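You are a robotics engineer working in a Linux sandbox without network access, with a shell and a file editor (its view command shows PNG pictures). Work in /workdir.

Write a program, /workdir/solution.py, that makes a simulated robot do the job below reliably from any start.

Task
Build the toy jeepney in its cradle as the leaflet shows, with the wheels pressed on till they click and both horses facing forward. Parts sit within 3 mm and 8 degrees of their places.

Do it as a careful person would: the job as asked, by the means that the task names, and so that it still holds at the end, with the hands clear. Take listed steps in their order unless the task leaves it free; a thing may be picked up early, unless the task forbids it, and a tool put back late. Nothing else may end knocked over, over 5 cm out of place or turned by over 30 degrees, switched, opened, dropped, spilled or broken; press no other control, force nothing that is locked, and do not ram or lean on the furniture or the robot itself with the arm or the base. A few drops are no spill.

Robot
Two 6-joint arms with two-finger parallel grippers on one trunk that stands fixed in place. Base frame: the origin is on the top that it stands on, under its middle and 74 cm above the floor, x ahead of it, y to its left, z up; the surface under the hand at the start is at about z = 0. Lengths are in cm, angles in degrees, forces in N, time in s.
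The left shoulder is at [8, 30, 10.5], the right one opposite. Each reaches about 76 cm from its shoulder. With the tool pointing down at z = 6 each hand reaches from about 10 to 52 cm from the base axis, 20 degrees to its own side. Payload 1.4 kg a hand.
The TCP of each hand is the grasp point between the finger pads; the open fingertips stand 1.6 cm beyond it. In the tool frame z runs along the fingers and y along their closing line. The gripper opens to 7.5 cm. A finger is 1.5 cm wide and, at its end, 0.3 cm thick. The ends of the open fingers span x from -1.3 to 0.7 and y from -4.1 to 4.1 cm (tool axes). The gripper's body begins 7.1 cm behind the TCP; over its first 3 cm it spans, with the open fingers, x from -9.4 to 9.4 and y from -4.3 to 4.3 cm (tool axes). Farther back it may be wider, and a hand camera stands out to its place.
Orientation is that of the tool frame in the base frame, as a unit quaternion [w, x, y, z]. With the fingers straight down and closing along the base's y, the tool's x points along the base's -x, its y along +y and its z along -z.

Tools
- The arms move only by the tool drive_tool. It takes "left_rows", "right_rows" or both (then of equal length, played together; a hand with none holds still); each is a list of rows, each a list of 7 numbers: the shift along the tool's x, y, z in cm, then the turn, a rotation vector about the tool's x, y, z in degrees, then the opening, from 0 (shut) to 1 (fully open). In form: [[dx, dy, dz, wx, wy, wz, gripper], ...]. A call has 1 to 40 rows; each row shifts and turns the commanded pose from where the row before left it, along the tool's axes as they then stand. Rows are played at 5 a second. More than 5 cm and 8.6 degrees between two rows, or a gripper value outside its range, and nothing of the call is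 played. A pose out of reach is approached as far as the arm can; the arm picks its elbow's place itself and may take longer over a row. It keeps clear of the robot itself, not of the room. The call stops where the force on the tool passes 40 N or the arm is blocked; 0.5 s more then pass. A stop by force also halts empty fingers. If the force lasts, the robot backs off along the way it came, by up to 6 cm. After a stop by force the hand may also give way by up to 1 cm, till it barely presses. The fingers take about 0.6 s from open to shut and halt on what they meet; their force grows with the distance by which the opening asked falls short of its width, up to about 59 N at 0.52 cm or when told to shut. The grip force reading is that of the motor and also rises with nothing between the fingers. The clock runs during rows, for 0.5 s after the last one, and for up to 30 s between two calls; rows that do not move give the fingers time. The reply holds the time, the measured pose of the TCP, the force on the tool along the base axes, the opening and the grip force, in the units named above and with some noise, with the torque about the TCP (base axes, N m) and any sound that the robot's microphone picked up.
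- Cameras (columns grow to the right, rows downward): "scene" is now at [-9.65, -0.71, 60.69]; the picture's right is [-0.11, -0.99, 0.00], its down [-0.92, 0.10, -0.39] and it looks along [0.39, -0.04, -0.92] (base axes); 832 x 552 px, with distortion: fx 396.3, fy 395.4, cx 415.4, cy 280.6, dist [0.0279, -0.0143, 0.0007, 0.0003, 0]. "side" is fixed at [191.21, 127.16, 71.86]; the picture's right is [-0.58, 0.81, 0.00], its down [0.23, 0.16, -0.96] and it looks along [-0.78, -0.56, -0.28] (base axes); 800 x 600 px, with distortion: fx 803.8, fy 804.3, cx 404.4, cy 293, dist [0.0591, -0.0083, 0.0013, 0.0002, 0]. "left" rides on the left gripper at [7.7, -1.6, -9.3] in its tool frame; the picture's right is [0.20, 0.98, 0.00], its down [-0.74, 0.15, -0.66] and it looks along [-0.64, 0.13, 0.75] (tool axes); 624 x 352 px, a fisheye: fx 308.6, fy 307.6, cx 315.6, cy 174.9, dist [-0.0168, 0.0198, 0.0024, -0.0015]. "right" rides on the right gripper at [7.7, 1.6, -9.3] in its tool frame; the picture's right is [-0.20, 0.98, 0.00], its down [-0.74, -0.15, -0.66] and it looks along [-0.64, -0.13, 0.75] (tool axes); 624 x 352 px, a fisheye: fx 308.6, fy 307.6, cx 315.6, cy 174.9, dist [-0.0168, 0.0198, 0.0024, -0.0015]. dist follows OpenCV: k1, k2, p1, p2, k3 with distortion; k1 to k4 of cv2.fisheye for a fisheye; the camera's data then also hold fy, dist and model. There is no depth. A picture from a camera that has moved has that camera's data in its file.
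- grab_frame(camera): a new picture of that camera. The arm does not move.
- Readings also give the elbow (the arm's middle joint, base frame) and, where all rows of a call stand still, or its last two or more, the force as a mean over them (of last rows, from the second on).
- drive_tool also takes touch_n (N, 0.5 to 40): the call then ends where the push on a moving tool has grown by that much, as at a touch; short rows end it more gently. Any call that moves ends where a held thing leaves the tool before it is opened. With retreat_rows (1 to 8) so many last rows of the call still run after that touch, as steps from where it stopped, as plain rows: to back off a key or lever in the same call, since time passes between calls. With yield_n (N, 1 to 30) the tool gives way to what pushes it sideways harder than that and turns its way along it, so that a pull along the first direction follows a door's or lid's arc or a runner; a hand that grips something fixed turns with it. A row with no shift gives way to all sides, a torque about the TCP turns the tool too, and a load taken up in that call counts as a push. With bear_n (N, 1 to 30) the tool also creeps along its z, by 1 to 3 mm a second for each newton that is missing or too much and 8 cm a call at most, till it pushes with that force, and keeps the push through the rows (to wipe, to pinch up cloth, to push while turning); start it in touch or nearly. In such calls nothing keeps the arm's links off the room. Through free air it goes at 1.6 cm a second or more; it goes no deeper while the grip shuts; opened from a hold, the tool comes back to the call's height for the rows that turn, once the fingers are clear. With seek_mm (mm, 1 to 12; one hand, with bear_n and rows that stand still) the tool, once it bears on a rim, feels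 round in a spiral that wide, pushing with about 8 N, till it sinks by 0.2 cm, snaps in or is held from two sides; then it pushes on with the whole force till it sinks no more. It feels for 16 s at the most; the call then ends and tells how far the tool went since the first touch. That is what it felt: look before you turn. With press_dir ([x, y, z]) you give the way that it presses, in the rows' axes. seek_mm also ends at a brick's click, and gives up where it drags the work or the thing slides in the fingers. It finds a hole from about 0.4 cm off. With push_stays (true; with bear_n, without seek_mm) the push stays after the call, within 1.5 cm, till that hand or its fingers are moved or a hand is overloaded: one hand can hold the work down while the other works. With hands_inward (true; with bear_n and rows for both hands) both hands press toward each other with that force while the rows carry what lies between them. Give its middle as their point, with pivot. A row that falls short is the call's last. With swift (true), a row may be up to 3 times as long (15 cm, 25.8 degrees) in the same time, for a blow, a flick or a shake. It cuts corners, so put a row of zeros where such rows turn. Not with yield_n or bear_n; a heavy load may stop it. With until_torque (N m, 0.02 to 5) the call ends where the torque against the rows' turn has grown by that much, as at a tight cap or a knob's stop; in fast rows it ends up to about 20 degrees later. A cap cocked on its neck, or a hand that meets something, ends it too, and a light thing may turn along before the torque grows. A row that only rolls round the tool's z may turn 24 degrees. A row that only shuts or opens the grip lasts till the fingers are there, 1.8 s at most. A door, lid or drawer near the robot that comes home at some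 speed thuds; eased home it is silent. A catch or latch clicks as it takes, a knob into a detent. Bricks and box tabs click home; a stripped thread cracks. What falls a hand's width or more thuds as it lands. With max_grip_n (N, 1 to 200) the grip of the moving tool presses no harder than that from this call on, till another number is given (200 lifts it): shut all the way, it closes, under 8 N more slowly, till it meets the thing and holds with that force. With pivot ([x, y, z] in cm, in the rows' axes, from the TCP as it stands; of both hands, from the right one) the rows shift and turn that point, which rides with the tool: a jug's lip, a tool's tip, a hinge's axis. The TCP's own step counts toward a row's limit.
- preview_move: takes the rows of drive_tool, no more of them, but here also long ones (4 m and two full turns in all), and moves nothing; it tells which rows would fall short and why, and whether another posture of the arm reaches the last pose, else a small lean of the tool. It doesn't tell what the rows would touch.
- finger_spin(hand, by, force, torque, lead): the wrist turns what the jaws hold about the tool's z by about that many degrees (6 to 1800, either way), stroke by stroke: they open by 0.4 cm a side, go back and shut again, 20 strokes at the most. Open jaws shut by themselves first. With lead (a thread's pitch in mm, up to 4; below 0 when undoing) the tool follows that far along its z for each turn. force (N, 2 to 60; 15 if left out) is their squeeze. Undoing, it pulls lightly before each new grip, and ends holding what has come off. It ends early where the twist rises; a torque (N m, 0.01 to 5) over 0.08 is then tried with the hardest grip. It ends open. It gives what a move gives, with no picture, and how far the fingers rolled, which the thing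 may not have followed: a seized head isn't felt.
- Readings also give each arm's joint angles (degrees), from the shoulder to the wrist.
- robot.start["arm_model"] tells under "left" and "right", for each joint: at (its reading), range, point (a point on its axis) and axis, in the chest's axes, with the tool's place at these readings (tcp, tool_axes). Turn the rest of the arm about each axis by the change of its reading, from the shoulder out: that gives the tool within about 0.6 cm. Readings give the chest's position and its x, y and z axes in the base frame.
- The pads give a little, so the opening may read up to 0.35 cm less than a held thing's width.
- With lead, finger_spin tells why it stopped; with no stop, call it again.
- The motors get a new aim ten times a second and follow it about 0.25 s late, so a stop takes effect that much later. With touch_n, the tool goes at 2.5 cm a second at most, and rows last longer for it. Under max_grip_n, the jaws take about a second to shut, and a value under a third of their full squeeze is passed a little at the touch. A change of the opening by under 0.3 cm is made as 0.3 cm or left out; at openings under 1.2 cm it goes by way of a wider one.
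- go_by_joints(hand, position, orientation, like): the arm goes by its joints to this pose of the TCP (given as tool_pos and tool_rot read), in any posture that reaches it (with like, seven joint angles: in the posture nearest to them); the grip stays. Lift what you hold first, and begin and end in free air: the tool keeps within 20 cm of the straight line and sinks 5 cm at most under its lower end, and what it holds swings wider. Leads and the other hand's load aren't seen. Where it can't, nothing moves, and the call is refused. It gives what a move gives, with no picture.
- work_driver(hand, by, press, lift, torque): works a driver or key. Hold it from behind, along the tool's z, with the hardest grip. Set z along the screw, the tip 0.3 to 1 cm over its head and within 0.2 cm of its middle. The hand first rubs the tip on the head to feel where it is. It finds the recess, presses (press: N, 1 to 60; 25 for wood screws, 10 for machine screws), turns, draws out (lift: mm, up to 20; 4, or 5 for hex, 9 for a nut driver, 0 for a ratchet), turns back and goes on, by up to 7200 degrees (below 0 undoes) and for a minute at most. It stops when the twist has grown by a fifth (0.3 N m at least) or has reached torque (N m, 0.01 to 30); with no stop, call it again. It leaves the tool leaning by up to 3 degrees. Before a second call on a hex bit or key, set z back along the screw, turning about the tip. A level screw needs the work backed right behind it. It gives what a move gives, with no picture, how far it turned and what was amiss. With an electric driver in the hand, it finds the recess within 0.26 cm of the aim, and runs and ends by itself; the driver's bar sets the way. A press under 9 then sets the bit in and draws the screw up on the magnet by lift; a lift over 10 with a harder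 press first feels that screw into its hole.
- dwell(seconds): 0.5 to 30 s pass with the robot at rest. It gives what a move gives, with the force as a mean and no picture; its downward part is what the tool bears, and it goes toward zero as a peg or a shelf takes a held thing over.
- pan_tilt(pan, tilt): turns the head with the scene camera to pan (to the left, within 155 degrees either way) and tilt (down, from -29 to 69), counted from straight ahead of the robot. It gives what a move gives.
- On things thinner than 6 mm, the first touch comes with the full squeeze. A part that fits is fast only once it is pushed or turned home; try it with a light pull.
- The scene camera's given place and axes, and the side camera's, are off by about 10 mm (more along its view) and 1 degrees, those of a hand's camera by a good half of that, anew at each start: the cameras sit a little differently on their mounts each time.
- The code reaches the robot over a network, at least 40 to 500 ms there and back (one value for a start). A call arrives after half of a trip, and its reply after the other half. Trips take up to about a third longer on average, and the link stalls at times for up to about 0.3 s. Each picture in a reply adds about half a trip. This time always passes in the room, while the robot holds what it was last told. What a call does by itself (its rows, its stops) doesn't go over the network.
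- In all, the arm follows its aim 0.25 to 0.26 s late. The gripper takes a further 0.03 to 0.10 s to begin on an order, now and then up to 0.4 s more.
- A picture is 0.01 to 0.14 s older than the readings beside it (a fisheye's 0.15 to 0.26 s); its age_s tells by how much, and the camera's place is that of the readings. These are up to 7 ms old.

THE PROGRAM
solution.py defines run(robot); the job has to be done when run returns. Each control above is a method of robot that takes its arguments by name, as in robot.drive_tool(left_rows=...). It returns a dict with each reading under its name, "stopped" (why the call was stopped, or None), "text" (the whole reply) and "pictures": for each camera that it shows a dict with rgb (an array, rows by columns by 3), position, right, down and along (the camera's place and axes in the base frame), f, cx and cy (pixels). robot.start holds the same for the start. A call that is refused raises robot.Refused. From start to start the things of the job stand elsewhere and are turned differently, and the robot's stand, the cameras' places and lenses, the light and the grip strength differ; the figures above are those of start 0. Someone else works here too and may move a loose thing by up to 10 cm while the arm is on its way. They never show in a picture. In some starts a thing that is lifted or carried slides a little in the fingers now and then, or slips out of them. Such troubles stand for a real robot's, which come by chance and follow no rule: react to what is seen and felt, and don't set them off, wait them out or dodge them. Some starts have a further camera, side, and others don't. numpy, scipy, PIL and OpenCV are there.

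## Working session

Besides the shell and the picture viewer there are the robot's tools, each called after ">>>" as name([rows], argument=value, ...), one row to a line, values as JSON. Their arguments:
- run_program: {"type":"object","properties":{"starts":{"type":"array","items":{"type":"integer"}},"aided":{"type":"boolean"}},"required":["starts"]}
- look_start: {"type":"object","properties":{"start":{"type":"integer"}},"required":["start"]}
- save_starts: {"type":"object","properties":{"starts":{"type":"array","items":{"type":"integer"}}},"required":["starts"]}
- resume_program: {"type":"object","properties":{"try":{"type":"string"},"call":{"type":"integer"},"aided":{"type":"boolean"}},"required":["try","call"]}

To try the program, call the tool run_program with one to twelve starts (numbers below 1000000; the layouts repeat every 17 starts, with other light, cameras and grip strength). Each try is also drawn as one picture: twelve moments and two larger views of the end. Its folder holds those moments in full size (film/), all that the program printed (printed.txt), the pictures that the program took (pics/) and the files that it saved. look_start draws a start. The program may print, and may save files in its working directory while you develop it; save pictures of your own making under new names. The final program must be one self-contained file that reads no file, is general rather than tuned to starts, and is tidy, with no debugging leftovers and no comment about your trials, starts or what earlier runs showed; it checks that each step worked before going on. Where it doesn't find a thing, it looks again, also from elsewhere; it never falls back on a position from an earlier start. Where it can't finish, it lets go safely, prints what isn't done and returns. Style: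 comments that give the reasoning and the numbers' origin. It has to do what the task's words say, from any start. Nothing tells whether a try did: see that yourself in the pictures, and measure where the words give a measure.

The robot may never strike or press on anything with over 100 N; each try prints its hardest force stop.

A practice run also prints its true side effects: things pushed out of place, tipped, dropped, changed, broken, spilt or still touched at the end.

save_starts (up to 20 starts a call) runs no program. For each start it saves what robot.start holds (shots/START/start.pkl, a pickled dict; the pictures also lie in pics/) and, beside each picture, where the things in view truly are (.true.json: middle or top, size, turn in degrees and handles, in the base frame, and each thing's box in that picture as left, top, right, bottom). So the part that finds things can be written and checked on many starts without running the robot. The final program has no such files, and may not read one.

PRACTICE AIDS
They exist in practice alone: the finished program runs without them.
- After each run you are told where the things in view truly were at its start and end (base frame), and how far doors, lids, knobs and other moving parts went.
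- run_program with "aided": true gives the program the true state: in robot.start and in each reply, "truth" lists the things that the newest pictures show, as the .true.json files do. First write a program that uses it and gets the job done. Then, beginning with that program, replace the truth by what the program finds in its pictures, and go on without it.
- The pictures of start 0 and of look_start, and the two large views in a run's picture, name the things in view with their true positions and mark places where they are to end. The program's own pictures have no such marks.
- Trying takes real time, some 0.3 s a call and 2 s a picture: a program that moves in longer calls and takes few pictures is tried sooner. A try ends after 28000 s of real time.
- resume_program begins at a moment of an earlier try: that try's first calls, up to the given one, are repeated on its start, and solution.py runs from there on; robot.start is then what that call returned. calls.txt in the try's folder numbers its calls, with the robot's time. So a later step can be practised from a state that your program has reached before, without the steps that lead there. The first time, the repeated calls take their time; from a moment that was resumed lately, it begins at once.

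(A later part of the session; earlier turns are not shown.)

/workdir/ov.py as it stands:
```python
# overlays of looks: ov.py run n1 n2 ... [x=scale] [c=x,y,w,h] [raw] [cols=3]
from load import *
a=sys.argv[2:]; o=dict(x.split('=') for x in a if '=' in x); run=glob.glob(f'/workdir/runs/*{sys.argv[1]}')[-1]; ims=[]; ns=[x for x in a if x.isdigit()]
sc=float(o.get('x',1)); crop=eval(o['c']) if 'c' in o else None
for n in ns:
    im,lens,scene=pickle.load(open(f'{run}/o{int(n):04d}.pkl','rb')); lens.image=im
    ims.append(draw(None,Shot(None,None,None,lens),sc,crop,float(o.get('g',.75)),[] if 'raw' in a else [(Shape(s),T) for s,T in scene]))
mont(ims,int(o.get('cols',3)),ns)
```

View /workdir/runs/010_start10/film.png

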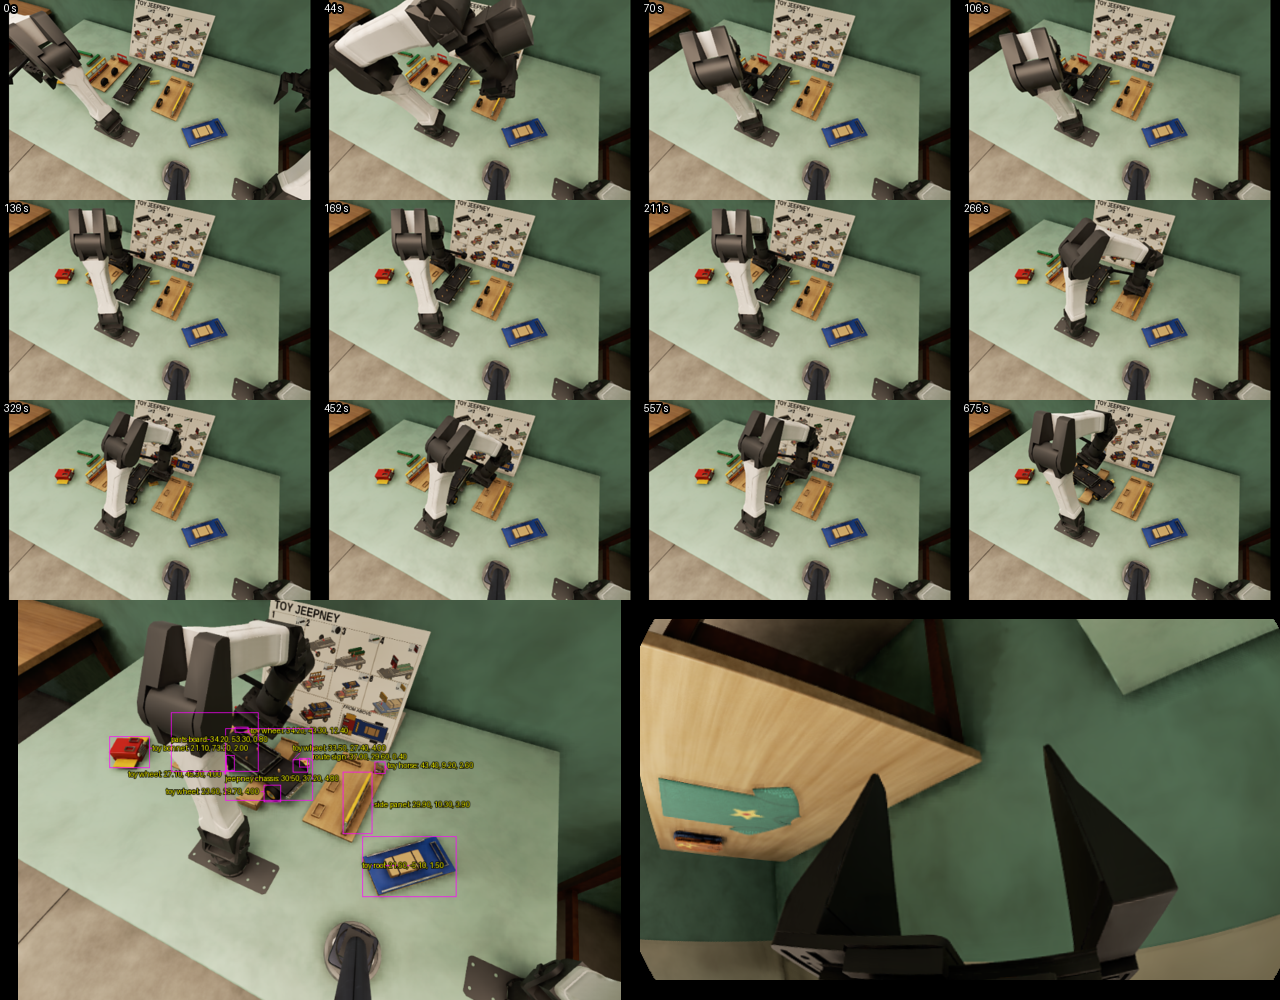

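```bash
cd /workdir; cut -c1-220 runs/010_start10/log.txt | head -120; echo; cut -c1-200 runs/010_start7/log.txt | grep -v rows
```

```text
   1    2.0 r rows 6  lag -0.09 0.01 0.09 | -0.0 -0.6 -0.1 F 2 2 3 w 7.5  
   2    3.9 l rows 6  lag -0.16 -0.17 -0.10 | 0.1 -0.2 0.3 F 0 -1 -3 w 7.5  
   3    5.3 l rows 4  lag 0.03 -0.13 -0.00 | 0.1 0.2 0.5 F -2 -0 -1 w 7.5  
   5    7.1 l rows 4  lag -0.08 0.05 0.03 | -0.0 0.2 0.2 F -2 -1 -3 w 7.5  
   7    8.8 l rows 4  lag -0.01 -0.04 -0.03 | -0.1 0.3 -0.1 F -2 -0 -4 w 7.5  
   9   10.6 l rows 4  lag 0.20 -0.14 0.04 | 0.0 0.2 -0.4 F 1 1 2 w 1.22  
  11   12.3 l rows 4  lag 0.12 0.00 0.01 | -0.1 0.3 -0.0 F 0 -0 1 w 1.22  
  13   14.0 l rows 4  lag 0.09 0.01 0.10 | 0.1 0.2 0.1 F -1 1 -4 w 1.22  
  15   15.8 l rows 4  lag 0.10 0.01 0.13 | 0.1 0.2 0.2 F -0 1 -1 w 1.22  
  17   17.5 l rows 4  lag 0.15 0.06 0.13 | 0.0 -0.0 0.1 F -2 0 -2 w 1.22  
  18   17.5   fit chassis 32 35 2 0.62/11.6
  18   17.5   fit chassis 31 35 2 0.72/13.7
  18   17.5   fit left board 34 53 -4 0.71/13.8
  18   17.5   fit left board 34 53 -4 0.72/13.4
  18   17.5   fit right board 34 14 -2 0.65/15.2
  18   17.5   fit right board 34 14 -2 0.75/18.3
  18   17.5   fit leaflet 61 30 -1 0.97/19.9
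  18   17.5   fit leaflet 61 29 -0 1.00/18.0
  18   17.5   fit roof 21 -5 132 0.54/7.9
  18   17.5   fit roof 21 -5 132 0.54/7.3
  18   17.5   fit bonnet 21 73 113 0.74/9.0
  18   17.5   fit bonnet 21 73 113 0.72/8.1
  18   17.5   fit bench 40 76 95 0.92/10.2
  18   17.5   fit bench 40 76 95 0.93/10.5
  18   17.5   fit bench 40 76 96 0.91/10.3
  18   17.5   fit bench 38 67 -3 0.78/7.0
  18   17.5   fit sign 37 27 33 0.82/5.5
  18   17.5   fit sign 37 26 35 0.79/4.0
CHECKPOINT 0 call 18
  18   17.5 MOVE wheel left cost 0.6 grip 0.00 0.05 0.90 | 127.3 -127.3 0.0 skew 0 0 0 to chassis
  19   43.9 r rows 5  lag -0.09 -0.04 -0.01 | 0.1 -0.1 0.2 F -2 0 -4 w 7.5  
  20   51.4 l rows 34  lag 0.12 -0.18 0.03 | 0.1 0.1 -0.5 F -3 -3 -1 w 5.52  
  21   51.4   look hand 0.93/0.3/619, left board 0.80/1.5/800, wheel 0.94/3.3/297 || true -5.6 14.7 3.0 yaw -3 err -0.12 0.07 0.02
  22   53.8 l rows 3  lag 0.09 -0.08 0.05 | 0.3 0.2 -0.4 F 1 -0 2 w 5.52  
  23   53.8   look hand 0.88/0.3/612, left board 0.86/1.7/968, wheel 0.89/1.4/372 || true -5.6 14.7 3.0 yaw -3 err -0.12 0.05 0.03
  24   56.1 l rows 4  lag 0.02 -0.17 0.06 | 0.2 0.2 -0.5 F -0 -0 2 w 5.52  
  25   56.1   look hand 0.87/0.2/618, left board 0.85/0.9/980, wheel 0.90/0.7/434 || true -5.6 14.7 3.0 yaw -3 err -0.11 0.04 0.04
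  26   58.5 l rows 5  lag 0.10 -0.17 0.07 | 0.4 0.1 -0.4 F 1 0 2 w 5.52  
  27   60.2 l rows 3  lag 0.02 -0.10 -0.05 | 0.4 -0.0 -0.4 F -2 -3 0 w 4.28  
  27   60.2   gripped 4.28 of 4.36 off -0.01 -0.07 0.10 | -0.1 0.2 -0.1
  28   61.8 l rows 5  lag 0.04 -0.08 -0.12 | 0.3 0.1 -0.4 F 1 0 -0 w 4.28  
  29   61.8   look hand 0.87/0.3/440, wheel 0.84/1.2/622 || true -5.5 14.8 4.4 yaw -4 err -0.12 -0.08 0.11
  30   64.4 l rows 5  lag 0.04 -0.07 -0.08 | -0.3 -0.2 -0.3 F 2 3 1 w 4.28  
  31   64.4   look hand 0.86/0.4/501, wheel 0.73/0.3/613, chassis 0.51/1.1/878 || true -9.0 7.2 3.7 yaw -14 err 0.02 -0.03 0.12
  32   67.1 l rows 4  lag 0.04 -0.06 0.00 | -0.0 -0.2 -0.3 F 1 3 -0 w 4.28  
  33   67.1   look hand 0.82/0.4/486, wheel 0.57/0.9/365, chassis 0.48/0.9/953 || true -8.9 6.5 2.9 yaw -11 err -0.04 -0.02 0.20
  34   69.2 l rows 2  lag 0.11 -0.10 0.01 | 0.1 0.0 0.1 F 0 -1 0 w 4.28  
  35   70.2 l rows 2  lag 0.13 -0.09 -0.05 | -0.1 0.1 -0.1 F 2 1 1 w 4.28  
  35   70.2   hover 0.01 1.37 -0.06 | 0.1 -0.2 -0.1 in hand 0.13 -0.02 0.73 | -126.9 126.3 -1.6
  36   72.0 l rows 6  lag 0.37 -0.11 -0.10 | 0.1 0.7 -0.3 F -2 1 1 w 4.28  
  36   72.0   seated -0.03 0.80 -0.06 | 0.6 0.2 -0.3 in hand 0.13 -0.02 0.73 | -126.9 126.3 -1.6
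  37   73.7 l rows 5  lag 2.02 0.97 -0.37 | -2.1 5.1 -0.0 F 0 4 1 w 4.28  
  37   73.7    press 7 0.16 0.18 -0.01 -0.49 0.15 0.08
  38   75.3 l rows 5  lag 3.82 1.60 -0.91 | -3.2 10.3 -0.1 F 1 14 3 w 4.28  
  38   75.3    press 12 0.27 0.23 -0.01 0.00 0.00 0.00
  39   76.5 l rows 3  lag 4.56 1.65 -1.25 | -3.0 12.4 -0.2 F -1 12 -0 w 4.28  
  39   76.5    press 17 0.30 0.23 -0.02 -0.08 0.24 -0.16
  40   78.5 l rows 6  lag 6.72 2.80 -2.27 | -5.7 18.7 -0.7 F 0 23 0 w 4.28  
  40   78.5    press 22 0.53 0.39 0.04 -0.17 0.32 0.16
  41   79.7 l rows 3  lag 7.54 3.11 -2.76 | -6.3 21.0 -1.0 F 3 24 0 w 4.28  
  41   79.7    press 27 0.64 0.49 0.10 -0.33 0.32 0.08
  42   81.1 l rows 4  lag 8.83 3.15 -3.61 | -6.0 25.4 -2.2 F -1 32 1 w 4.28  
  42   81.1    press 32 0.83 0.49 0.12 -0.17 0.32 0.16
  43   83.8 l rows 10  lag 0.68 0.29 -0.04 | -0.6 1.9 0.3 F 1 4 1 w 4.28  
  44   84.8 l rows 2  lag 0.16 0.06 0.04 | -0.3 0.3 0.2 F 1 1 1 w 4.28  
  45   86.1 l rows 3  lag -0.04 -0.09 -0.04 | -0.2 0.2 0.3 F -1 -3 -2 w 4.28  
  46   87.3 l rows 3  lag 0.09 -0.07 0.00 | 0.1 0.7 0.2 F -2 -2 -1 w 4.28  
  47   87.3   look hand 0.83/0.4/498, wheel 0.61/1.2/385, chassis 0.45/3.0/902 || true -8.8 6.9 2.9 yaw 19 err 0.06 -0.09 0.15
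  48   89.7 l rows 2  lag 0.07 -0.14 -0.08 | 0.1 0.0 -0.0 F 1 3 1 w 4.28  
  49   90.7 l rows 2  lag 0.05 -0.14 -0.01 | -0.1 -0.1 -0.5 F 2 3 0 w 4.28  
  50   91.8 l rows 2  lag 0.07 -0.14 0.05 | -0.2 -0.2 -0.4 F -0 0 -0 w 4.28  
  50   91.8   hover 0.02 1.36 0.07 | -0.1 -0.1 0.0 in hand 0.12 -0.02 0.65 | 127.4 -126.9 -0.1
  51   93.6 l rows 6  lag 0.31 -0.05 0.10 | -0.4 0.0 -0.4 F 2 5 2 w 4.28  
  51   93.6   seated 0.08 0.80 0.06 | 0.2 -0.1 0.0 in hand 0.12 -0.02 0.65 | 127.4 -126.9 -0.1
  52   94.7 l rows 2  lag 0.08 -0.02 -0.03 | -0.1 0.1 0.2 F 2 1 0 w 4.28  
  53   95.9 l rows 3  lag -0.05 -0.13 -0.02 | 0.2 -0.0 0.2 F -2 -2 -1 w 4.28  
  54   96.9 l rows 2  lag -0.03 -0.20 0.02 | 0.3 -0.2 0.3 F -1 -2 0 w 4.28  
  55   96.9   look hand 0.81/0.3/465, wheel 0.57/0.7/349, chassis 0.50/1.1/932 || true -9.1 6.6 2.7 yaw 15 err 0.09 -0.07 0.17
  55   96.9   hover -0.05 1.40 -0.13 | -0.2 0.0 -0.1 in hand 0.13 -0.02 0.65 | 127.4 -126.8 -0.2
  56  100.1 l rows 6  lag 0.30 -0.19 -0.00 | 0.0 0.2 -0.4 F 1 3 2 w 4.28  
  56  100.1   seated -0.01 0.90 -0.17 | 0.4 -0.2 -0.7 in hand 0.13 -0.02 0.65 | 127.4 -126.8 -0.2
  57  101.2 l rows 2  lag 0.10 -0.12 0.04 | -0.1 0.1 0.1 F 1 0 -0 w 4.28  
  58  102.4 l rows 3  lag -0.01 -0.18 0.01 | 0.1 0.1 0.2 F -1 -3 -1 w 4.28  
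  59  103.4 l rows 2  lag 0.16 -0.22 -0.02 | -0.3 0.3 -0.0 F -1 -2 -2 w 4.28  
  60  103.4   look hand 0.84/0.4/485, wheel 0.60/0.3/381, chassis 0.48/0.6/923 || true -9.0 6.8 3.0 yaw 11 err 0.06 -0.10 0.12
  61  105.9 l rows 2  lag 0.22 -0.17 0.00 | -0.2 0.2 -0.4 F -3 -2 -1 w 4.28  
  62  106.9 l rows 2  lag 0.14 -0.14 -0.02 | -0.2 0.1 -0.4 F 1 1 1 w 4.28  
  62  106.9   hover 0.07 1.28 0.15 | -0.2 0.0 0.1 in hand 0.12 -0.02 0.65 | 127.4 -126.8 -0.3
  63  108.5 l rows 5  lag 0.18 -0.08 -0.02 | -0.4 0.2 -0.3 F 2 3 -0 w 4.28  
  63  108.5   seated 0.09 0.59 0.16 | 0.1 -0.2 0.1 in hand 0.12 -0.02 0.65 | 127.4 -126.8 -0.3
  64  109.8 l rows 3  lag 0.61 -0.21 -0.06 | 0.1 1.5 -0.2 F 1 2 0 w 4.28  
  64  109.8    press 7 0.50 -0.01 -0.12 0.20 1.39 -0.16
  65  111.6 l rows 6  lag 2.63 0.65 -0.62 | -1.3 7.4 -0.9 F 3 7 0 w 4.28  heard: snap
  65  111.6    press 12 0.95 0.07 -0.03 -0.27 0.72 0.81
  66  113.1 l rows 4  lag 0.28 0.03 -0.04 | -0.3 0.5 -0.1 F -2 -1 -3 w 4.28  
  67  114.5 l rows 3  lag 0.12 -0.08 -0.01 | -0.0 0.3 -0.1 F -2 -1 -1 w 5.06  
  68  116.5 l rows 7  lag 0.15 -0.17 -0.10 | 0.2 0.1 0.0 F 2 -0 -2 w 5.06  
  69  116.5   look hand 0.95/0.3/638, chassis 0.50/1.1/953, wheel 1.02/1.0/207 || true -8.9 5.2 3.0 yaw 0 err 0.07 -0.11 0.15
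  69  116.5   LEFT wheel 0.11 -0.05 0.15 | -1.6 -0.4 -0.4
CHECKPOINT 1 call 69
  69  116.5 MOVE wheel left cost 0.8 grip -0.00 0.05 0.90 | -127.3 127.3 -0.0 skew 0 0 0 to chassis
  70  121.9 l rows 6  lag 0.00 -0.04 -0.02 | -0.3 0.2 0.2 F -4 -3 -2 w 5.57  
  71  121.9   look hand 0.84/0.2/593, left board 0.84/1.6/912, wheel 0.89/3.3/387 || true 3.1 14.2 3.0 yaw -4 err 0.01 -0.06 0.09
  72  123.7 l rows 2  lag 0.07 -0.17 0.06 | -0.0 0.4 0.1 F -3 -3 -2 w 5.57  
  73  125.1 l rows 4  lag 0.07 -0.24 0.10 | 0.2 0.5 -0.1 F -1 0 2 w 5.57  
  74  125.1   look hand 0.83/0.1/566, left board 0.85/1.1/962, wheel 0.85/1.2/436 || true 3.1 14.2 3.0 yaw -4 err 0.03 -0.07 0.09
  75  127.6 l rows 5  lag 0.08 -0.09 0.06 | 0.0 0.4 -0.2 F 1 2 1 w 5.57  
  76  129.0 l rows 3  lag 0.11 -0.07 0.08 | -0.1 0.1 -0.2 F -4 -3 -1 w 4.28  
  76  129.0   gripped 4.28 of 4.36 off -0.06 -0.18 0.03 | 0.3 0.4 0.1
  77  130.7 l rows 5  lag 0.14 -0.05 -0.10 | -0.1 0.3 -0.2 F 5 4 0 w 4.28  
  78  130.7   look hand 0.90/0.3/485, wheel 0.84/1.1/624 || true 3.3 14.2 4.3 yaw -3 err 0.04 -0.10 0.24
  79  133.1 l rows 5  lag -0.12 -0.11 0.11 | -0.1 -0.3 -0.3 F 4 2 0 w 4.28  
  80  133.1   look hand 0.73/0.4/486, wheel 0.70/0.7/506, chassis 0.52/1.1/1198 || true 7.0 7.0 3.7 yaw -8 err -0.10 -0.03 0.20
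  81  136.0 l rows 4  lag -0.01 -0.12 0.15 | 0.0 0.3 -0.2 F -3 -1 1 w 4.26  
  82  136.0   look hand 0.71/0.5/421, wheel 0.59/1.1/333, chassis 0.50/3.2/1281 || true 7.0 6.9 2.9 yaw -6 err -0.01 -0.19 0.20
  83  138.2 l rows 2  lag 0.13 -0.12 0.08 | -0.2 0.3 0.1 F -0 -0 1 w 4.26  
  84  139.2 l rows 2  lag 0.15 -0.06 0.02 | -0.3 0.1 0.3 F -1 0 0 w 4.26  
  85  140.2 l rows 2  lag 0.09 -0.05 -0.05 | -0.5 0.2 0.4 F 1 1 -1 w 4.26  
  85  140.2   hover 0.02 1.28 -0.07 | 0.0 -0.2 0.0 in hand 0.20 -0.02 0.67 | -125.5 126.1 -2.9
  86  141.8 l rows 5  lag 0.23 -0.04 -0.09 | -0.2 0.1 -0.3 F 4 3 1 w 4.26  

  18   16.4   fit chassis 38 25 -6 0.58/10.4
  18   16.4   fit chassis 36 26 -6 0.52/8.4
  18   16.4   fit left board 31 49 4 0.67/13.2
  18   16.4   fit left board 31 49 4 0.58/9.9
  18   16.4   fit right board 24 3 11 0.56/11.6
  18   16.4   fit right board 24 3 11 0.65/14.3
  18   16.4   fit leaflet 58 46 14 0.41/3.7
  18   16.4   fit leaflet -20 13 -0 0.86/8.0
  18   16.4   fit leaflet 62 26 0 0.55/7.4
  18   16.4   fit roof 42 -22 62 0.40/3.2
  18   16.4   fit roof 42 -21 63 0.44/3.3
  18   16.4   fit roof 59 13 -102 0.11/-2.7
  18   16.4   fit roof 42 -22 -117 0.25/-0.1
  18   16.4   fit bonnet 7 59 -122 0.70/9.1
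  18   16.4   fit bonnet 72 41 49 0.11/-2.2
  18   16.4   fit bonnet 76 41 -63 0.14/-1.5
  18   16.4   fit bench 41 38 -18 0.70/5.4
  18   16.4   fit bench 51 59 70 0.88/10.1
  18   16.4   fit bench 41 38 -18 0.72/5.7
  18   16.4   fit bench 41 38 162 0.70/3.3
  18   16.4   fit sign 30 5 80 0.35/0.6
  18   16.4   fit sign 36 15 63 0.90/5.1
  18   16.4   fit sign 36 15 63 0.73/4.8
```

```bash
cd /workdir/runs/010_start10 && ls -la --time-style=full-iso o*.pkl | awk '{print $9, substr($7,1,8)}' | tr '\n' ' '; echo; ls -la --time-style=full-iso film.png calls.txt printed.txt log.txt ../010_start7/log.txt ../010_start7/film.png; ls pics | wc -l; head -5 calls.txt; uptime; ps aux --sort=-%cpu | head -5
```

```text
o0021.pkl 11:36:03 o0023.pkl 11:36:12 o0025.pkl 11:36:21 o0029.pkl 11:36:51 o0031.pkl 11:37:11 o0033.pkl 11:37:32 o0047.pkl 11:40:25 o0055.pkl 11:41:22 o0060.pkl 11:41:55 o0069.pkl 11:43:22 o0071.pkl 11:43:54 o0074.pkl 11:44:12 o0078.pkl 11:44:49 o0080.pkl 11:45:14 o0082.pkl 11:45:41 o0097.pkl 11:49:07 o0111.pkl 11:52:32 o0126.pkl 11:56:02 o0137.pkl 11:58:53 o0139.pkl 11:59:52 o0142.pkl 12:00:09 o0146.pkl 12:00:52 o0148.pkl 12:01:18 o0150.pkl 12:01:44 o0161.pkl 12:03:57 o0163.pkl 12:04:24 o0166.pkl 12:04:44 o0170.pkl 12:05:26 o0172.pkl 12:05:54 o0174.pkl 12:06:20 o0182.pkl 12:07:34 o0190.pkl 12:08:57 o0198.pkl 12:10:18 o0205.pkl 12:11:27 o0213.pkl 12:12:57 o0221.pkl 12:14:26 o0231.pkl 12:16:39 o0233.pkl 12:17:07 o0235.pkl 12:17:19 o0240.pkl 12:18:01 o0242.pkl 12:18:23 o0244.pkl 12:18:50 o0259.pkl 12:21:59 o0274.pkl 12:25:20 o0287.pkl 12:28:27 o0302.pkl 12:31:56 o0310.pkl 12:33:34 o0318.pkl 12:35:12 o0333.pkl 12:38:57 o0343.pkl 12:41:05 o0345.pkl 12:41:32 o0348.pkl 12:41:50 o0353.pkl 12:42:41 o0355.pkl 12:43:20 o0357.pkl 12:43:45 o0365.pkl 12:45:46 o0373.pkl 12:47:28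 o0381.pkl 12:49:10 o0389.pkl 12:50:39 o0403.pkl 12:54:26 o0405.pkl 12:54:59 o0421.pkl 13:00:22 o0437.pkl 13:05:52 
-rw-r--r-- 1 agent agent 1096974 1970-01-01 00:00:00.000000000 +0000 ../010_start7/film.png
-rw-r--r-- 1 agent agent    1776 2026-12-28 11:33:52.735623539 +0000 ../010_start7/log.txt
-rw-r--r-- 1 agent agent   10156 1970-01-01 00:00:00.000000000 +0000 calls.txt
-rw-r--r-- 1 agent agent 1369170 1970-01-01 00:00:00.000000000 +0000 film.png
-rw-r--r-- 1 agent agent   50866 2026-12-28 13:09:04.131820379 +0000 log.txt
-rw-r--r-- 1 agent agent      53 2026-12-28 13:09:04.131820379 +0000 printed.txt
150
1 2.0 s drive_tool
2 3.9 s drive_tool
3 5.3 s drive_tool
4 5.4 s grab_frame
5 7.1 s drive_tool
 13:13:46 up  4:13,  0 users,  load average: 0.26, 0.08, 0.02
USER       PID %CPU %MEM    VSZ   RSS TTY      STAT START   TIME COMMAND
root         1  0.3  0.3  67920 13620 ?        S<Ll 09:00   0:57 /process_api --firecracker-init --addr 0.0.0.0:2024 --max-ws-buffer-size 32768 --block-local-connections --log-vsock-port 5002 --control-vsock-port 5001 --listen-vsock-port 2024 --tcp-readiness-only --auth-required
root      3499  0.1  0.0      0     0 ?        I    13:12   0:00 [kdamond.0]
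root        43  0.0  0.0      0     0 ?        SN   09:00   0:01 [khugepaged]
```

```bash
cd /workdir && grep -E "look|seated|press|LEFT|SETBACK|MOVE|CHECK|heard|gripped" runs/010_start10/log.txt | awk '$1>85 || $1=="CHECKPOINT"' | sed -e 's/in hand.*//' -e 's/hand [0-9./]*, //' | cut -c1-150 | head -150
```

```text
CHECKPOINT 0 call 18
CHECKPOINT 1 call 69
  86  141.8   seated 0.00 0.69 -0.04 | -0.0 0.2 -0.7 
  87  143.3    press 7 0.15 -0.71 -0.26 1.79 0.04 -0.20
  88  144.7    press 12 0.34 -0.85 -0.34 0.39 0.25 0.41
  89  146.9    press 17 0.62 -0.67 -0.31 -0.68 0.63 0.72
  90  148.2    press 22 0.73 -0.68 -0.35 0.23 0.08 0.65
  91  149.6    press 27 0.83 -0.70 -0.35 0.15 -0.16 0.49
  92  151.2    press 32 1.01 -0.52 -0.25 -0.41 0.24 -0.17
  97  157.1   look wheel 0.44/0.9/304, chassis 0.51/3.1/1320 || true 6.8 6.7 2.6 yaw 4 err 0.05 -0.20 0.29
 100  162.6   seated -0.14 0.67 -0.14 | -0.2 0.1 -0.6 
 101  164.0    press 7 0.10 -0.52 -0.11 1.30 0.01 -0.12
 102  165.8    press 12 0.34 -0.35 -0.06 -0.41 0.40 0.15
 103  167.7    press 17 0.51 -0.21 -0.06 -0.00 0.16 0.08
 104  169.3    press 22 0.59 -0.37 -0.14 -0.01 -0.00 0.41
 105  171.2    press 27 0.73 -0.27 -0.05 -0.34 0.16 0.31
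 106  172.6    press 32 0.87 -0.28 -0.08 -0.01 -0.00 0.41
 111  178.3   look wheel 0.39/0.7/322, chassis 0.55/0.8/1275 || true 7.0 6.7 2.6 yaw 15 err -0.03 -0.14 0.21
 115  184.7   seated 0.01 0.71 -0.17 | 0.4 -0.2 -0.0 
 116  185.9    press 7 0.09 -0.08 0.05 -0.08 -0.08 -0.00
 117  187.6    press 12 0.26 0.08 0.03 -0.24 -0.08 0.16
 118  189.0    press 17 0.41 0.01 0.02 -0.17 0.16 0.32
 119  190.6    press 22 0.60 0.09 0.03 0.07 0.24 0.33
 120  191.8    press 27 0.68 0.04 0.03 0.15 0.33 0.33
 121  193.5    press 32 0.94 0.16 0.15 -0.25 0.40 -0.17
 126  199.3   look wheel 0.60/2.0/364, chassis 0.53/0.6/1295 || true 7.0 6.8 2.9 yaw 49 err -0.01 -0.14 0.34
 129  204.5   seated 0.03 0.64 0.15 | 0.1 -0.1 -0.1 
 130  205.9    press 7 0.19 -0.19 -0.18 0.73 0.25 0.32
 131  207.3    press 12 0.92 -0.15 -0.22 0.07 1.54 0.81
 132  209.4    press 17 1.33 0.07 -0.18 -0.66 0.96 0.33
 133  210.6 l rows 3  lag 4.67 0.29 -1.42 | -0.0 13.3 -0.6 F 1 20 0 w 4.26  heard: snap
 133  210.6    press 22 1.50 0.05 -0.22 -0.16 -0.00 0.16
 137  216.1   look chassis 0.59/1.1/1522, wheel 1.05/0.8/188 || true 7.1 5.1 3.0 yaw 0 err -0.03 -0.25 0.33
 137  216.1   LEFT wheel 0.04 -0.22 0.33 | -0.1 -0.1 -0.1
CHECKPOINT 2 call 137
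 137  216.1 MOVE wheel left cost 0.6 grip 0.00 0.05 0.90 | 127.3 -127.3 0.0 skew 0 0 0 to chassis
 139  225.9   look right board 0.81/2.2/943, wheel 0.89/2.9/378 || true -5.0 -16.7 3.0 yaw 179 err -0.16 0.10 0.00
 142  229.2   look right board 0.87/1.2/888, wheel 0.88/1.2/441 || true -5.0 -16.7 3.0 yaw 179 err -0.15 0.11 0.01
 144  233.0   gripped 4.28 of 4.36 off -0.07 -0.02 0.09 | -0.2 -0.1 0.1
 146  234.7   look wheel 0.85/0.4/606 || true -5.0 -16.7 4.4 yaw 180 err -0.16 0.13 0.04
 148  237.1   look wheel 0.67/0.2/593, chassis 0.50/1.2/1072 || true -8.9 -7.1 4.0 yaw -170 err -0.09 0.11 0.06
 150  239.7   look wheel 0.75/1.1/355, chassis 0.45/0.7/1048 || true -9.0 -6.7 2.8 yaw -162 err -0.00 0.12 0.05
 154  245.7   seated -0.03 0.80 -0.05 | 0.9 0.3 -0.1 
 155  246.8    press 7 0.10 -0.01 -0.06 -0.01 0.49 0.16
 156  248.2    press 12 0.88 0.13 -0.28 -0.34 2.10 -0.00
 157  249.8 l rows 5  lag 2.66 0.29 -0.88 | -0.8 9.5 0.8 F -2 -15 -2 w 4.28  heard: snap
 157  249.8    press 17 1.18 0.05 -0.29 -0.01 0.81 -0.65
 161  254.7   look chassis 0.60/1.6/1300, wheel 1.02/1.7/201 || true -8.8 -5.2 3.0 yaw 180 err -0.15 0.19 0.24
 161  254.7   LEFT wheel 0.01 -0.12 0.24 | -1.3 0.4 0.3
CHECKPOINT 3 call 161
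 161  254.7 MOVE wheel left cost 0.8 grip -0.00 0.05 0.90 | -127.3 127.3 -0.0 skew 0 0 0 to chassis
 163  259.2   look right board 0.88/1.3/968, wheel 0.89/2.9/378 || true 3.5 -16.7 3.0 yaw 179 err -0.17 -0.08 -0.00
 166  262.5   look right board 0.86/1.3/1024, wheel 0.77/1.4/464 || true 3.5 -16.7 3.0 yaw 179 err -0.17 -0.07 0.01
 168  266.3   gripped 4.28 of 4.36 off 0.02 -0.02 0.09 | -0.2 0.1 -0.1
 170  268.1   look wheel 0.80/1.1/617 || true 3.6 -16.8 4.5 yaw 180 err -0.20 0.05 0.06
 172  270.9   look wheel 0.71/1.5/447, chassis 0.54/4.0/1028 || true 7.3 -6.8 4.0 yaw -173 err 0.06 0.34 0.38
 174  273.7   look wheel 0.66/1.0/345, chassis 0.56/3.7/1056 || true 7.0 -6.8 2.9 yaw -176 err -0.10 0.06 0.19
 178  279.4   seated 0.07 1.01 -0.03 | 1.1 -0.2 0.1 
 182  282.7   look wheel 0.66/0.9/333, chassis 0.54/1.0/1112 || true 7.0 -6.5 2.9 yaw 181 err -0.07 0.09 0.23
 186  288.8   seated 0.06 0.99 0.05 | 0.5 -0.0 0.3 
 190  292.0   look wheel 0.67/0.7/340, chassis 0.54/1.0/1110 || true 7.0 -6.5 2.9 yaw 177 err -0.09 0.21 0.28
 194  297.9   seated 0.11 0.90 -0.04 | 0.7 -0.1 0.2 
 198  301.4   look wheel 0.66/0.3/345, chassis 0.54/0.8/1127 || true 7.0 -6.6 2.9 yaw 179 err -0.08 0.22 0.30
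 201  306.3   seated -0.00 1.01 0.18 | 1.1 -0.0 0.2 
 205  309.6   look wheel 0.67/0.3/343, chassis 0.53/0.8/1034 || true 7.2 -6.8 2.9 yaw 180 err -0.09 0.27 0.28
 209  315.6   seated -0.07 0.96 0.10 | 0.7 0.1 -0.0 
 213  318.9   look wheel 0.65/0.3/345, chassis 0.53/0.8/1110 || true 7.1 -6.6 2.9 yaw 180 err -0.08 0.21 0.31
 217  324.9   seated 0.15 0.91 0.06 | 0.9 0.0 -0.1 
 221  328.6   look wheel 0.66/0.2/334, chassis 0.55/1.5/1046 || true 7.0 -6.6 2.9 yaw 179 err -0.10 0.20 0.31
 225  334.5   seated 0.26 0.77 -0.20 | 0.8 -0.7 -0.1 
 226  336.4    press 7 0.47 0.13 -0.43 -0.82 0.96 -0.11
 227  338.0 l rows 5  lag 0.99 1.13 -0.39 | -2.5 4.0 0.6 F -8 -4 -3 w 4.26  heard: snap
 227  338.0    press 12 1.55 0.49 -0.71 -0.90 2.60 -0.83
 231  343.2   look chassis 0.55/2.6/1174, wheel 0.51/2.8/207 || true 7.2 -5.0 3.0 yaw -180 err -0.10 0.33 0.53
 231  343.2   LEFT wheel 0.04 -0.42 0.54 | -4.2 -0.0 1.1
 231  343.2 MOVE wheel left cost 2.2 grip 0.16 0.40 0.89 | 122.0 -122.0 -10.7 skew 0 0 0 to chassis
 233  347.1   look chassis 0.54/2.0/1084, wheel 0.74/2.5/193 || true 7.2 -5.0 3.0 yaw -180 err -0.15 0.25 0.46
 235  349.3   look chassis 0.53/0.6/1084, wheel 0.70/1.4/202 || true 7.2 -5.0 3.0 yaw -180 err -0.16 0.24 0.43
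 238  354.3   gripped 4.28 of 4.36 off 0.12 -0.04 -0.01 | 0.0 0.1 -0.6
 240  355.9   look wheel 0.74/1.7/229, chassis 0.57/2.3/1222 || true 7.1 -5.1 4.1 yaw -169 err -0.07 0.31 -0.73 CHASSIS z 4.3
 242  358.2   look wheel 0.78/0.7/255, chassis 0.55/4.4/1186 || true 7.1 -5.2 4.7 yaw -172 err -0.07 0.42 -1.30 CHASSIS z 4.8
 244  361.1   look wheel 0.87/0.7/230, chassis 0.57/1.2/1199 || true 7.1 -5.2 4.8 yaw -173 err -0.09 0.46 -1.38 CHASSIS z 4.8
 245  363.3 l rows 3  lag 1.45 -0.00 0.01 | 0.1 3.9 0.6 F 1 0 -0 w 4.26  heard: pop
 248  367.6   seated 0.11 0.48 -0.20 | -0.0 -0.2 0.1 
 249  369.0    press 7 0.74 1.00 -0.29 -2.20 1.85 -0.18
 250  370.7    press 12 1.16 1.05 -0.26 -0.33 0.98 -0.28
 251  372.3    press 17 1.73 0.94 -0.36 0.47 1.31 -0.10
 252  373.9    press 22 2.11 1.00 -0.48 -0.57 1.08 -0.61
 253  375.2    press 27 2.32 1.11 -0.60 -0.22 -0.33 -1.64
 254  376.6    press 32 2.46 1.10 -0.67 -0.15 0.04 -0.97
 259  383.1   look wheel 0.72/1.5/296, chassis! 0.09/4.5/947 || true 6.9 -8.0 4.9 yaw -108 err 0.36 1.01 -1.58
 263  390.1   seated -0.03 0.61 -0.09 | -0.1 -0.4 0.4 
 264  391.4    press 7 0.63 0.61 -0.08 -2.02 1.71 -0.39
 265  392.8    press 12 1.09 0.62 -0.06 -0.07 0.91 -0.13
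 266  394.6    press 17 1.30 0.52 0.06 0.13 0.33 0.12
 267  396.1    press 22 1.71 0.54 0.07 0.16 0.34 -0.03
 268  397.5    press 27 2.15 0.55 0.10 -0.02 1.48 -0.01
 269  398.9    press 32 2.45 0.53 0.05 -0.34 1.03 -0.92
 274  405.0   look wheel! 0.32/3.2/172, chassis! 0.07/1.7/857 || true 7.0 -7.7 4.5 yaw -107 err 0.29 1.07 -1.42
 276  409.2   seated -0.00 0.61 -0.39 | 0.1 -0.2 0.3 
 277  410.4    press 7 0.59 0.57 -0.11 -1.48 1.76 -0.69
 278  411.8    press 12 1.58 0.66 -0.13 -0.60 2.79 0.28
 279  413.5    press 17 1.91 0.63 -0.07 0.17 0.68 -0.10
 280  414.9    press 22 2.04 0.69 -0.05 -0.00 0.22 -0.90
 281  416.6    press 27 2.23 0.66 -0.15 -0.21 0.14 -1.11
 282  418.0    press 32 2.42 0.70 -0.21 -0.22 0.20 -0.61
 287  424.3   look wheel! 0.33/2.5/187, chassis 0.59/3.2/799 || true 6.9 -7.7 4.8 yaw -108 err 0.02 0.21 0.37
 291  430.9   seated 0.08 0.75 0.29 | -0.1 0.6 0.2 
 292  432.2    press 7 -0.01 0.14 -0.07 -0.34 -0.23 -0.33
 293  433.6    press 12 0.11 0.03 -0.03 0.15 -0.06 0.45
 294  435.3    press 17 0.33 -0.03 0.01 0.51 0.53 0.61
 295  436.7    press 22 0.49 -0.06 -0.00 -0.08 0.51 0.31
 296  437.9    press 27 0.60 -0.03 -0.03 -0.18 0.01 0.04
 297  439.1    press 32 0.67 0.00 -0.02 -0.02 0.27 -0.34
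 302  446.5   look wheel! 0.25/2.8/162, chassis 0.62/2.7/861 || true 7.3 -6.6 3.0 yaw -120 err 0.04 0.14 0.50
 306  452.3   seated -0.16 0.79 0.27 | 0.3 0.5 -0.4 
 310  456.4   look wheel! 0.12/3.4/387, chassis 0.58/3.0/836 || true 7.3 -6.9 3.0 yaw -119 err -0.03 0.15 0.44
 314  462.3   seated 0.25 0.81 0.07 | 0.3 0.1 0.1 
 318  466.2   look wheel! 0.09/3.9/418, chassis 0.56/0.9/856 || true 7.0 -6.4 3.0 yaw -120 err 0.04 0.06 0.33
 322  471.8   seated 0.20 0.79 -0.12 | -0.3 -0.5 -0.1 
 323  473.7    press 7 0.15 0.27 -0.48 -0.96 -0.36 -0.12
 324  475.1    press 12 0.31 0.26 -0.49 0.03 0.16 -0.16
 325  476.7    press 17 0.47 0.25 -0.48 0.24 0.09 0.05
 326  478.1    press 22 0.62 0.22 -0.50 0.09 0.16 0.35
 327  479.8    press 27 1.39 0.35 -0.64 -0.40 1.56 -0.25
 328  481.4    press 32 1.72 0.32 -0.54 -0.17 1.16 -0.12
 333  488.3   look wheel 0.40/2.0/167, chassis 0.59/2.2/955 || true 7.1 -6.6 3.1 yaw -124 err -0.02 0.27 0.45
 337  494.6   seated 0.08 0.58 0.41 | -0.5 0.1 0.0 
 338  495.8    press 7 0.31 0.22 0.02 -0.37 0.25 -0.19
 339  497.4 l rows 5  lag 2.56 -0.58 0.78 | 1.5 7.2 1.8 F 4 -8 0 w 4.21  heard: snap
 339  497.4    press 12 1.16 0.06 0.20 0.21 2.23 0.84
 343  502.3   look chassis 0.49/0.8/777, wheel! 0.03/3.0/198 || true 7.0 -5.1 3.0 yaw 180 err 0.02 -0.07 1.12
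 343  502.3   LEFT wheel 0.22 0.08 1.10 | -1.6 -0.5 -0.2
 343  502.3 MOVE wheel left cost 1.1 grip 0.16 0.21 0.89 | 118.2 -116.4 0.0 skew 0 0 0 to chassis
 345  506.6   look chassis 0.51/1.2/810, wheel 0.51/3.8/257 || true 7.0 -5.1 3.0 yaw 180 err -0.08 0.27 0.88
 348  510.6   look chassis 0.53/1.4/1117, wheel 0.57/3.7/262 || true 7.0 -5.1 3.0 yaw 180 err -0.05 0.26 0.68
 351  515.4   gripped 4.23 of 4.36 off 0.05 0.06 0.11 | 0.1 0.1 0.2
 353  517.0   look wheel 0.64/1.9/231, chassis! 0.11/2.3/1190 || true 7.1 -5.1 4.2 yaw -176 err 0.18 0.31 0.42 CHASSIS z 4.5
 355  520.1   look wheel 0.46/2.1/548, chassis! 0.03/2.1/903 || true 7.0 -5.1 3.7 yaw 169 err 0.57 -2.22 0.25 CHASSIS z 4.9
 356  522.8 l rows 4  lag 0.69 -0.58 0.47 | 2.1 1.4 -0.1 F 5 -7 12 w 4.23  heard: pop
 357  522.8   look wheel 0.47/3.2/363, chassis! 0.01/1.3/960 || true 7.0 -5.3 2.9 yaw 171 err 0.24 -1.81 0.25 CHASSIS z 5.1
 361  529.1   seated 0.02 1.38 -0.12 | 2.0 -0.1 -0.3 
 365  532.9   look wheel 0.57/0.6/302, chassis! 0.02/0.7/1021 || true 7.1 -5.4 2.9 yaw 176 err 0.09 -1.34 0.16 CHASSIS z 5.1
 369  538.8   seated 0.02 1.25 -0.10 | 2.2 0.4 0.7 
 373  542.3   look wheel 0.62/0.3/289, chassis! 0.03/0.7/1024 || true 7.1 -5.6 2.9 yaw 176 err 0.08 -1.02 0.16 CHASSIS z 5.2
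 377  547.9   seated -0.00 1.15 -0.15 | 1.4 -0.3 0.4 
 381  551.2   look wheel 0.67/0.3/292, chassis! 0.13/3.5/1052 || true 6.8 -6.2 2.9 yaw -186 err 0.42 -0.30 0.27 CHASSIS z 4.9
 385  557.0   seated 0.02 1.14 0.15 | 1.2 0.6 0.0 
 389  560.1   look wheel 0.67/0.3/292, chassis 0.51/3.6/1255 || true 6.7 -6.1 2.9 yaw 173 err -0.03 0.21 -0.51 CHASSIS z 4.9
 393  566.3   seated 0.05 0.54 0.07 | 0.0 -0.2 0.5 
```

```bash
cd /workdir/runs && for d in 006* 007* 008* 009*; do echo $d $(tail -1 $d/calls.txt) $(ls --time-style=full-iso -l $d | awk '$6!~/1970/ && NF>8 {print $9, substr($7,1,8)}' | head -30 | tr '\n' ' '); done
```

```text
006_start0 33 42.5 s grab_frame film 09:50:00 log.pkl 09:49:45 pics 09:49:45 printed.txt 09:49:43 solution.py 09:47:19
006_start13 33 48.6 s grab_frame film 09:50:09 log.pkl 09:49:53 pics 09:49:52 printed.txt 09:47:25 solution.py 09:47:24
006_start5 33 43.1 s grab_frame film 09:49:53 log.pkl 09:49:39 pics 09:49:39 printed.txt 09:47:25 solution.py 09:47:24
006_start6 33 53.3 s grab_frame film 09:50:29 log.pkl 09:50:14 pics 09:50:14 printed.txt 09:47:25 solution.py 09:47:23
007_start1 31 37.5 s grab_frame film 09:59:29 log.pkl 09:59:14 pics 09:59:14 printed.txt 09:56:58 solution.py 09:56:57
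007_start11 31 35.3 s grab_frame film 10:00:25 log.pkl 10:00:14 pics 10:00:14 printed.txt 09:58:19 solution.py 09:58:18
007_start12 31 44.3 s grab_frame film 09:59:40 log.pkl 09:59:26 pics 09:59:26 printed.txt 09:56:55 solution.py 09:56:54
007_start14 31 46.0 s grab_frame film 09:59:46 log.pkl 09:59:30 pics 09:59:30 printed.txt 09:57:00 solution.py 09:56:58
007_start15 31 36.9 s grab_frame film 10:00:19 log.pkl 09:59:48 pics 09:59:48 printed.txt 09:57:40 solution.py 09:57:39
007_start16 31 36.4 s grab_frame film 10:00:23 log.pkl 10:00:09 pics 10:00:09 printed.txt 09:58:12 solution.py 09:58:10
007_start2 31 41.8 s grab_frame film 09:59:37 log.pkl 09:59:25 pics 09:59:25 printed.txt 09:56:59 solution.py 09:56:58
007_start3 31 36.4 s grab_frame film 09:59:53 log.pkl 09:59:39 pics 09:59:39 printed.txt 09:57:36 solution.py 09:57:35
007_start4 31 43.4 s grab_frame film 10:00:36 log.pkl 10:00:24 pics 10:00:24 printed.txt 09:58:17 solution.py 09:58:16
007_start7 31 35.3 s grab_frame film 09:59:54 log.pkl 09:59:40 pics 09:59:40 printed.txt 09:57:38 solution.py 09:57:37
007_start8 31 40.9 s grab_frame film 10:00:00 log.pkl 09:59:46 pics 09:59:46 printed.txt 09:57:33 solution.py 09:57:32
007_start9 31 45.9 s grab_frame film 10:00:41 log.pkl 10:00:29 pics 10:00:29 printed.txt 09:58:17 solution.py 09:58:16
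008_start10 102 160.6 s grab_frame ck_0.pkl 10:26:37 ck_1.pkl 10:33:44 ck_2.pkl 10:33:44 ck_3.pkl 10:39:13 ck_4.pkl 10:39:13 film 10:43:21 log.txt 10:41:20 o0021.pkl 10:29:00 o0023.pkl 10:29:11 o0025.pkl 10:29:24 o0033.pkl 10:30:38 o0035.pkl 10:30:57 o0039.pkl 10:31:28 o0044.pkl 10:32:02 o0050.pkl 10:33:12 o0053.pkl 10:33:44 o0055.pkl 10:34:41 o0059.pkl 10:35:11 o0068.pkl 10:36:18 o0070.pkl 10:36:42 o0074.pkl 10:37:15 o0078.pkl 10:37:46 o0081.pkl 10:38:38 o0084.pkl 10:39:13 o0086.pkl 10:39:52 o0088.pkl 10:40:00 o0092.pkl 10:40:31 o0102.pkl 10:41:20 pics 10:41:20 printed.txt 10:41:20
008_start7 132 191.4 s grab_frame ck_0.pkl 10:26:43 ck_1.pkl 10:33:31 ck_2.pkl 10:33:31 ck_3.pkl 10:38:16 ck_4.pkl 10:38:16 ck_5.pkl 10:43:19 film 10:47:17 log.txt 10:44:58 o0021.pkl 10:29:08 o0024.pkl 10:29:25 o0031.pkl 10:30:26 o0033.pkl 10:30:49 o0037.pkl 10:31:14 o0042.pkl 10:31:48 o0048.pkl 10:32:59 o0051.pkl 10:33:31 o0053.pkl 10:34:12 o0056.pkl 10:34:30 o0065.pkl 10:35:38 o0067.pkl 10:36:05 o0072.pkl 10:36:44 o0075.pkl 10:37:06 o0078.pkl 10:37:40 o0081.pkl 10:38:16 o0083.pkl 10:38:55 o0088.pkl 10:39:26 o0098.pkl 10:40:17 o0100.pkl 10:40:46 o0105.pkl 10:41:38 o0110.pkl 10:42:14
009_start10 132 195.8 s drive_tool film 11:13:30 log.txt 11:12:35 o0022.pkl 10:57:48 o0030.pkl 10:59:02 o0038.pkl 10:59:55 o0050.pkl 11:01:20 o0061.pkl 11:02:30 o0073.pkl 11:04:10 o0089.pkl 11:05:57 o0108.pkl 11:09:23 o0115.pkl 11:10:10 o0121.pkl 11:11:26 o0128.pkl 11:12:13 out.pkl 11:12:35 pics 11:12:13 printed.txt 10:53:49 rec.pkl 11:12:35 solution.py 10:53:48
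009_start7 155 204.8 s drive_tool film 11:12:15 log.txt 11:11:15 o0022.pkl 10:58:28 o0033.pkl 10:59:28 o0044.pkl 11:00:23 o0057.pkl 11:01:24 o0073.pkl 11:02:46 o0091.pkl 11:04:43 o0107.pkl 11:06:48 o0122.pkl 11:08:09 o0134.pkl 11:09:12 o0146.pkl 11:10:25 out.pkl 11:11:15 pics 11:10:25 printed.txt 10:53:50 rec.pkl 11:11:15 solution.py 10:53:48
```

```bash
cd /workdir && python ov.py 010_start10 33 60 82 126 174 221 x=1.5 c=130,40,400,300 cols=3; cat mont.py rec.py
```

```text
import cv2, numpy as np
def mont(ims,cols=3,labels=None,out='v/m.jpg'):
    ims=[np.ascontiguousarray(i).copy() for i in ims]
    if labels is not None:
        for im,l in zip(ims,labels): cv2.putText(im,str(l),(4,18),0,0.6,(255,0,255),2)
    while len(ims)%cols: ims.append(np.zeros_like(ims[0]))
    cv2.imwrite(out,np.vstack([np.hstack(ims[i:i+cols]) for i in range(0,len(ims),cols)])[:,:,::-1],[1,92])
import pickle,glob
def rec(run):
    run=glob.glob(f'/workdir/runs/*{run}')[-1]; f=open(run+'/rec.pkl','rb'); L=[]
    while True:
        try: L.append(pickle.load(f))
        except EOFError: return run,L
```

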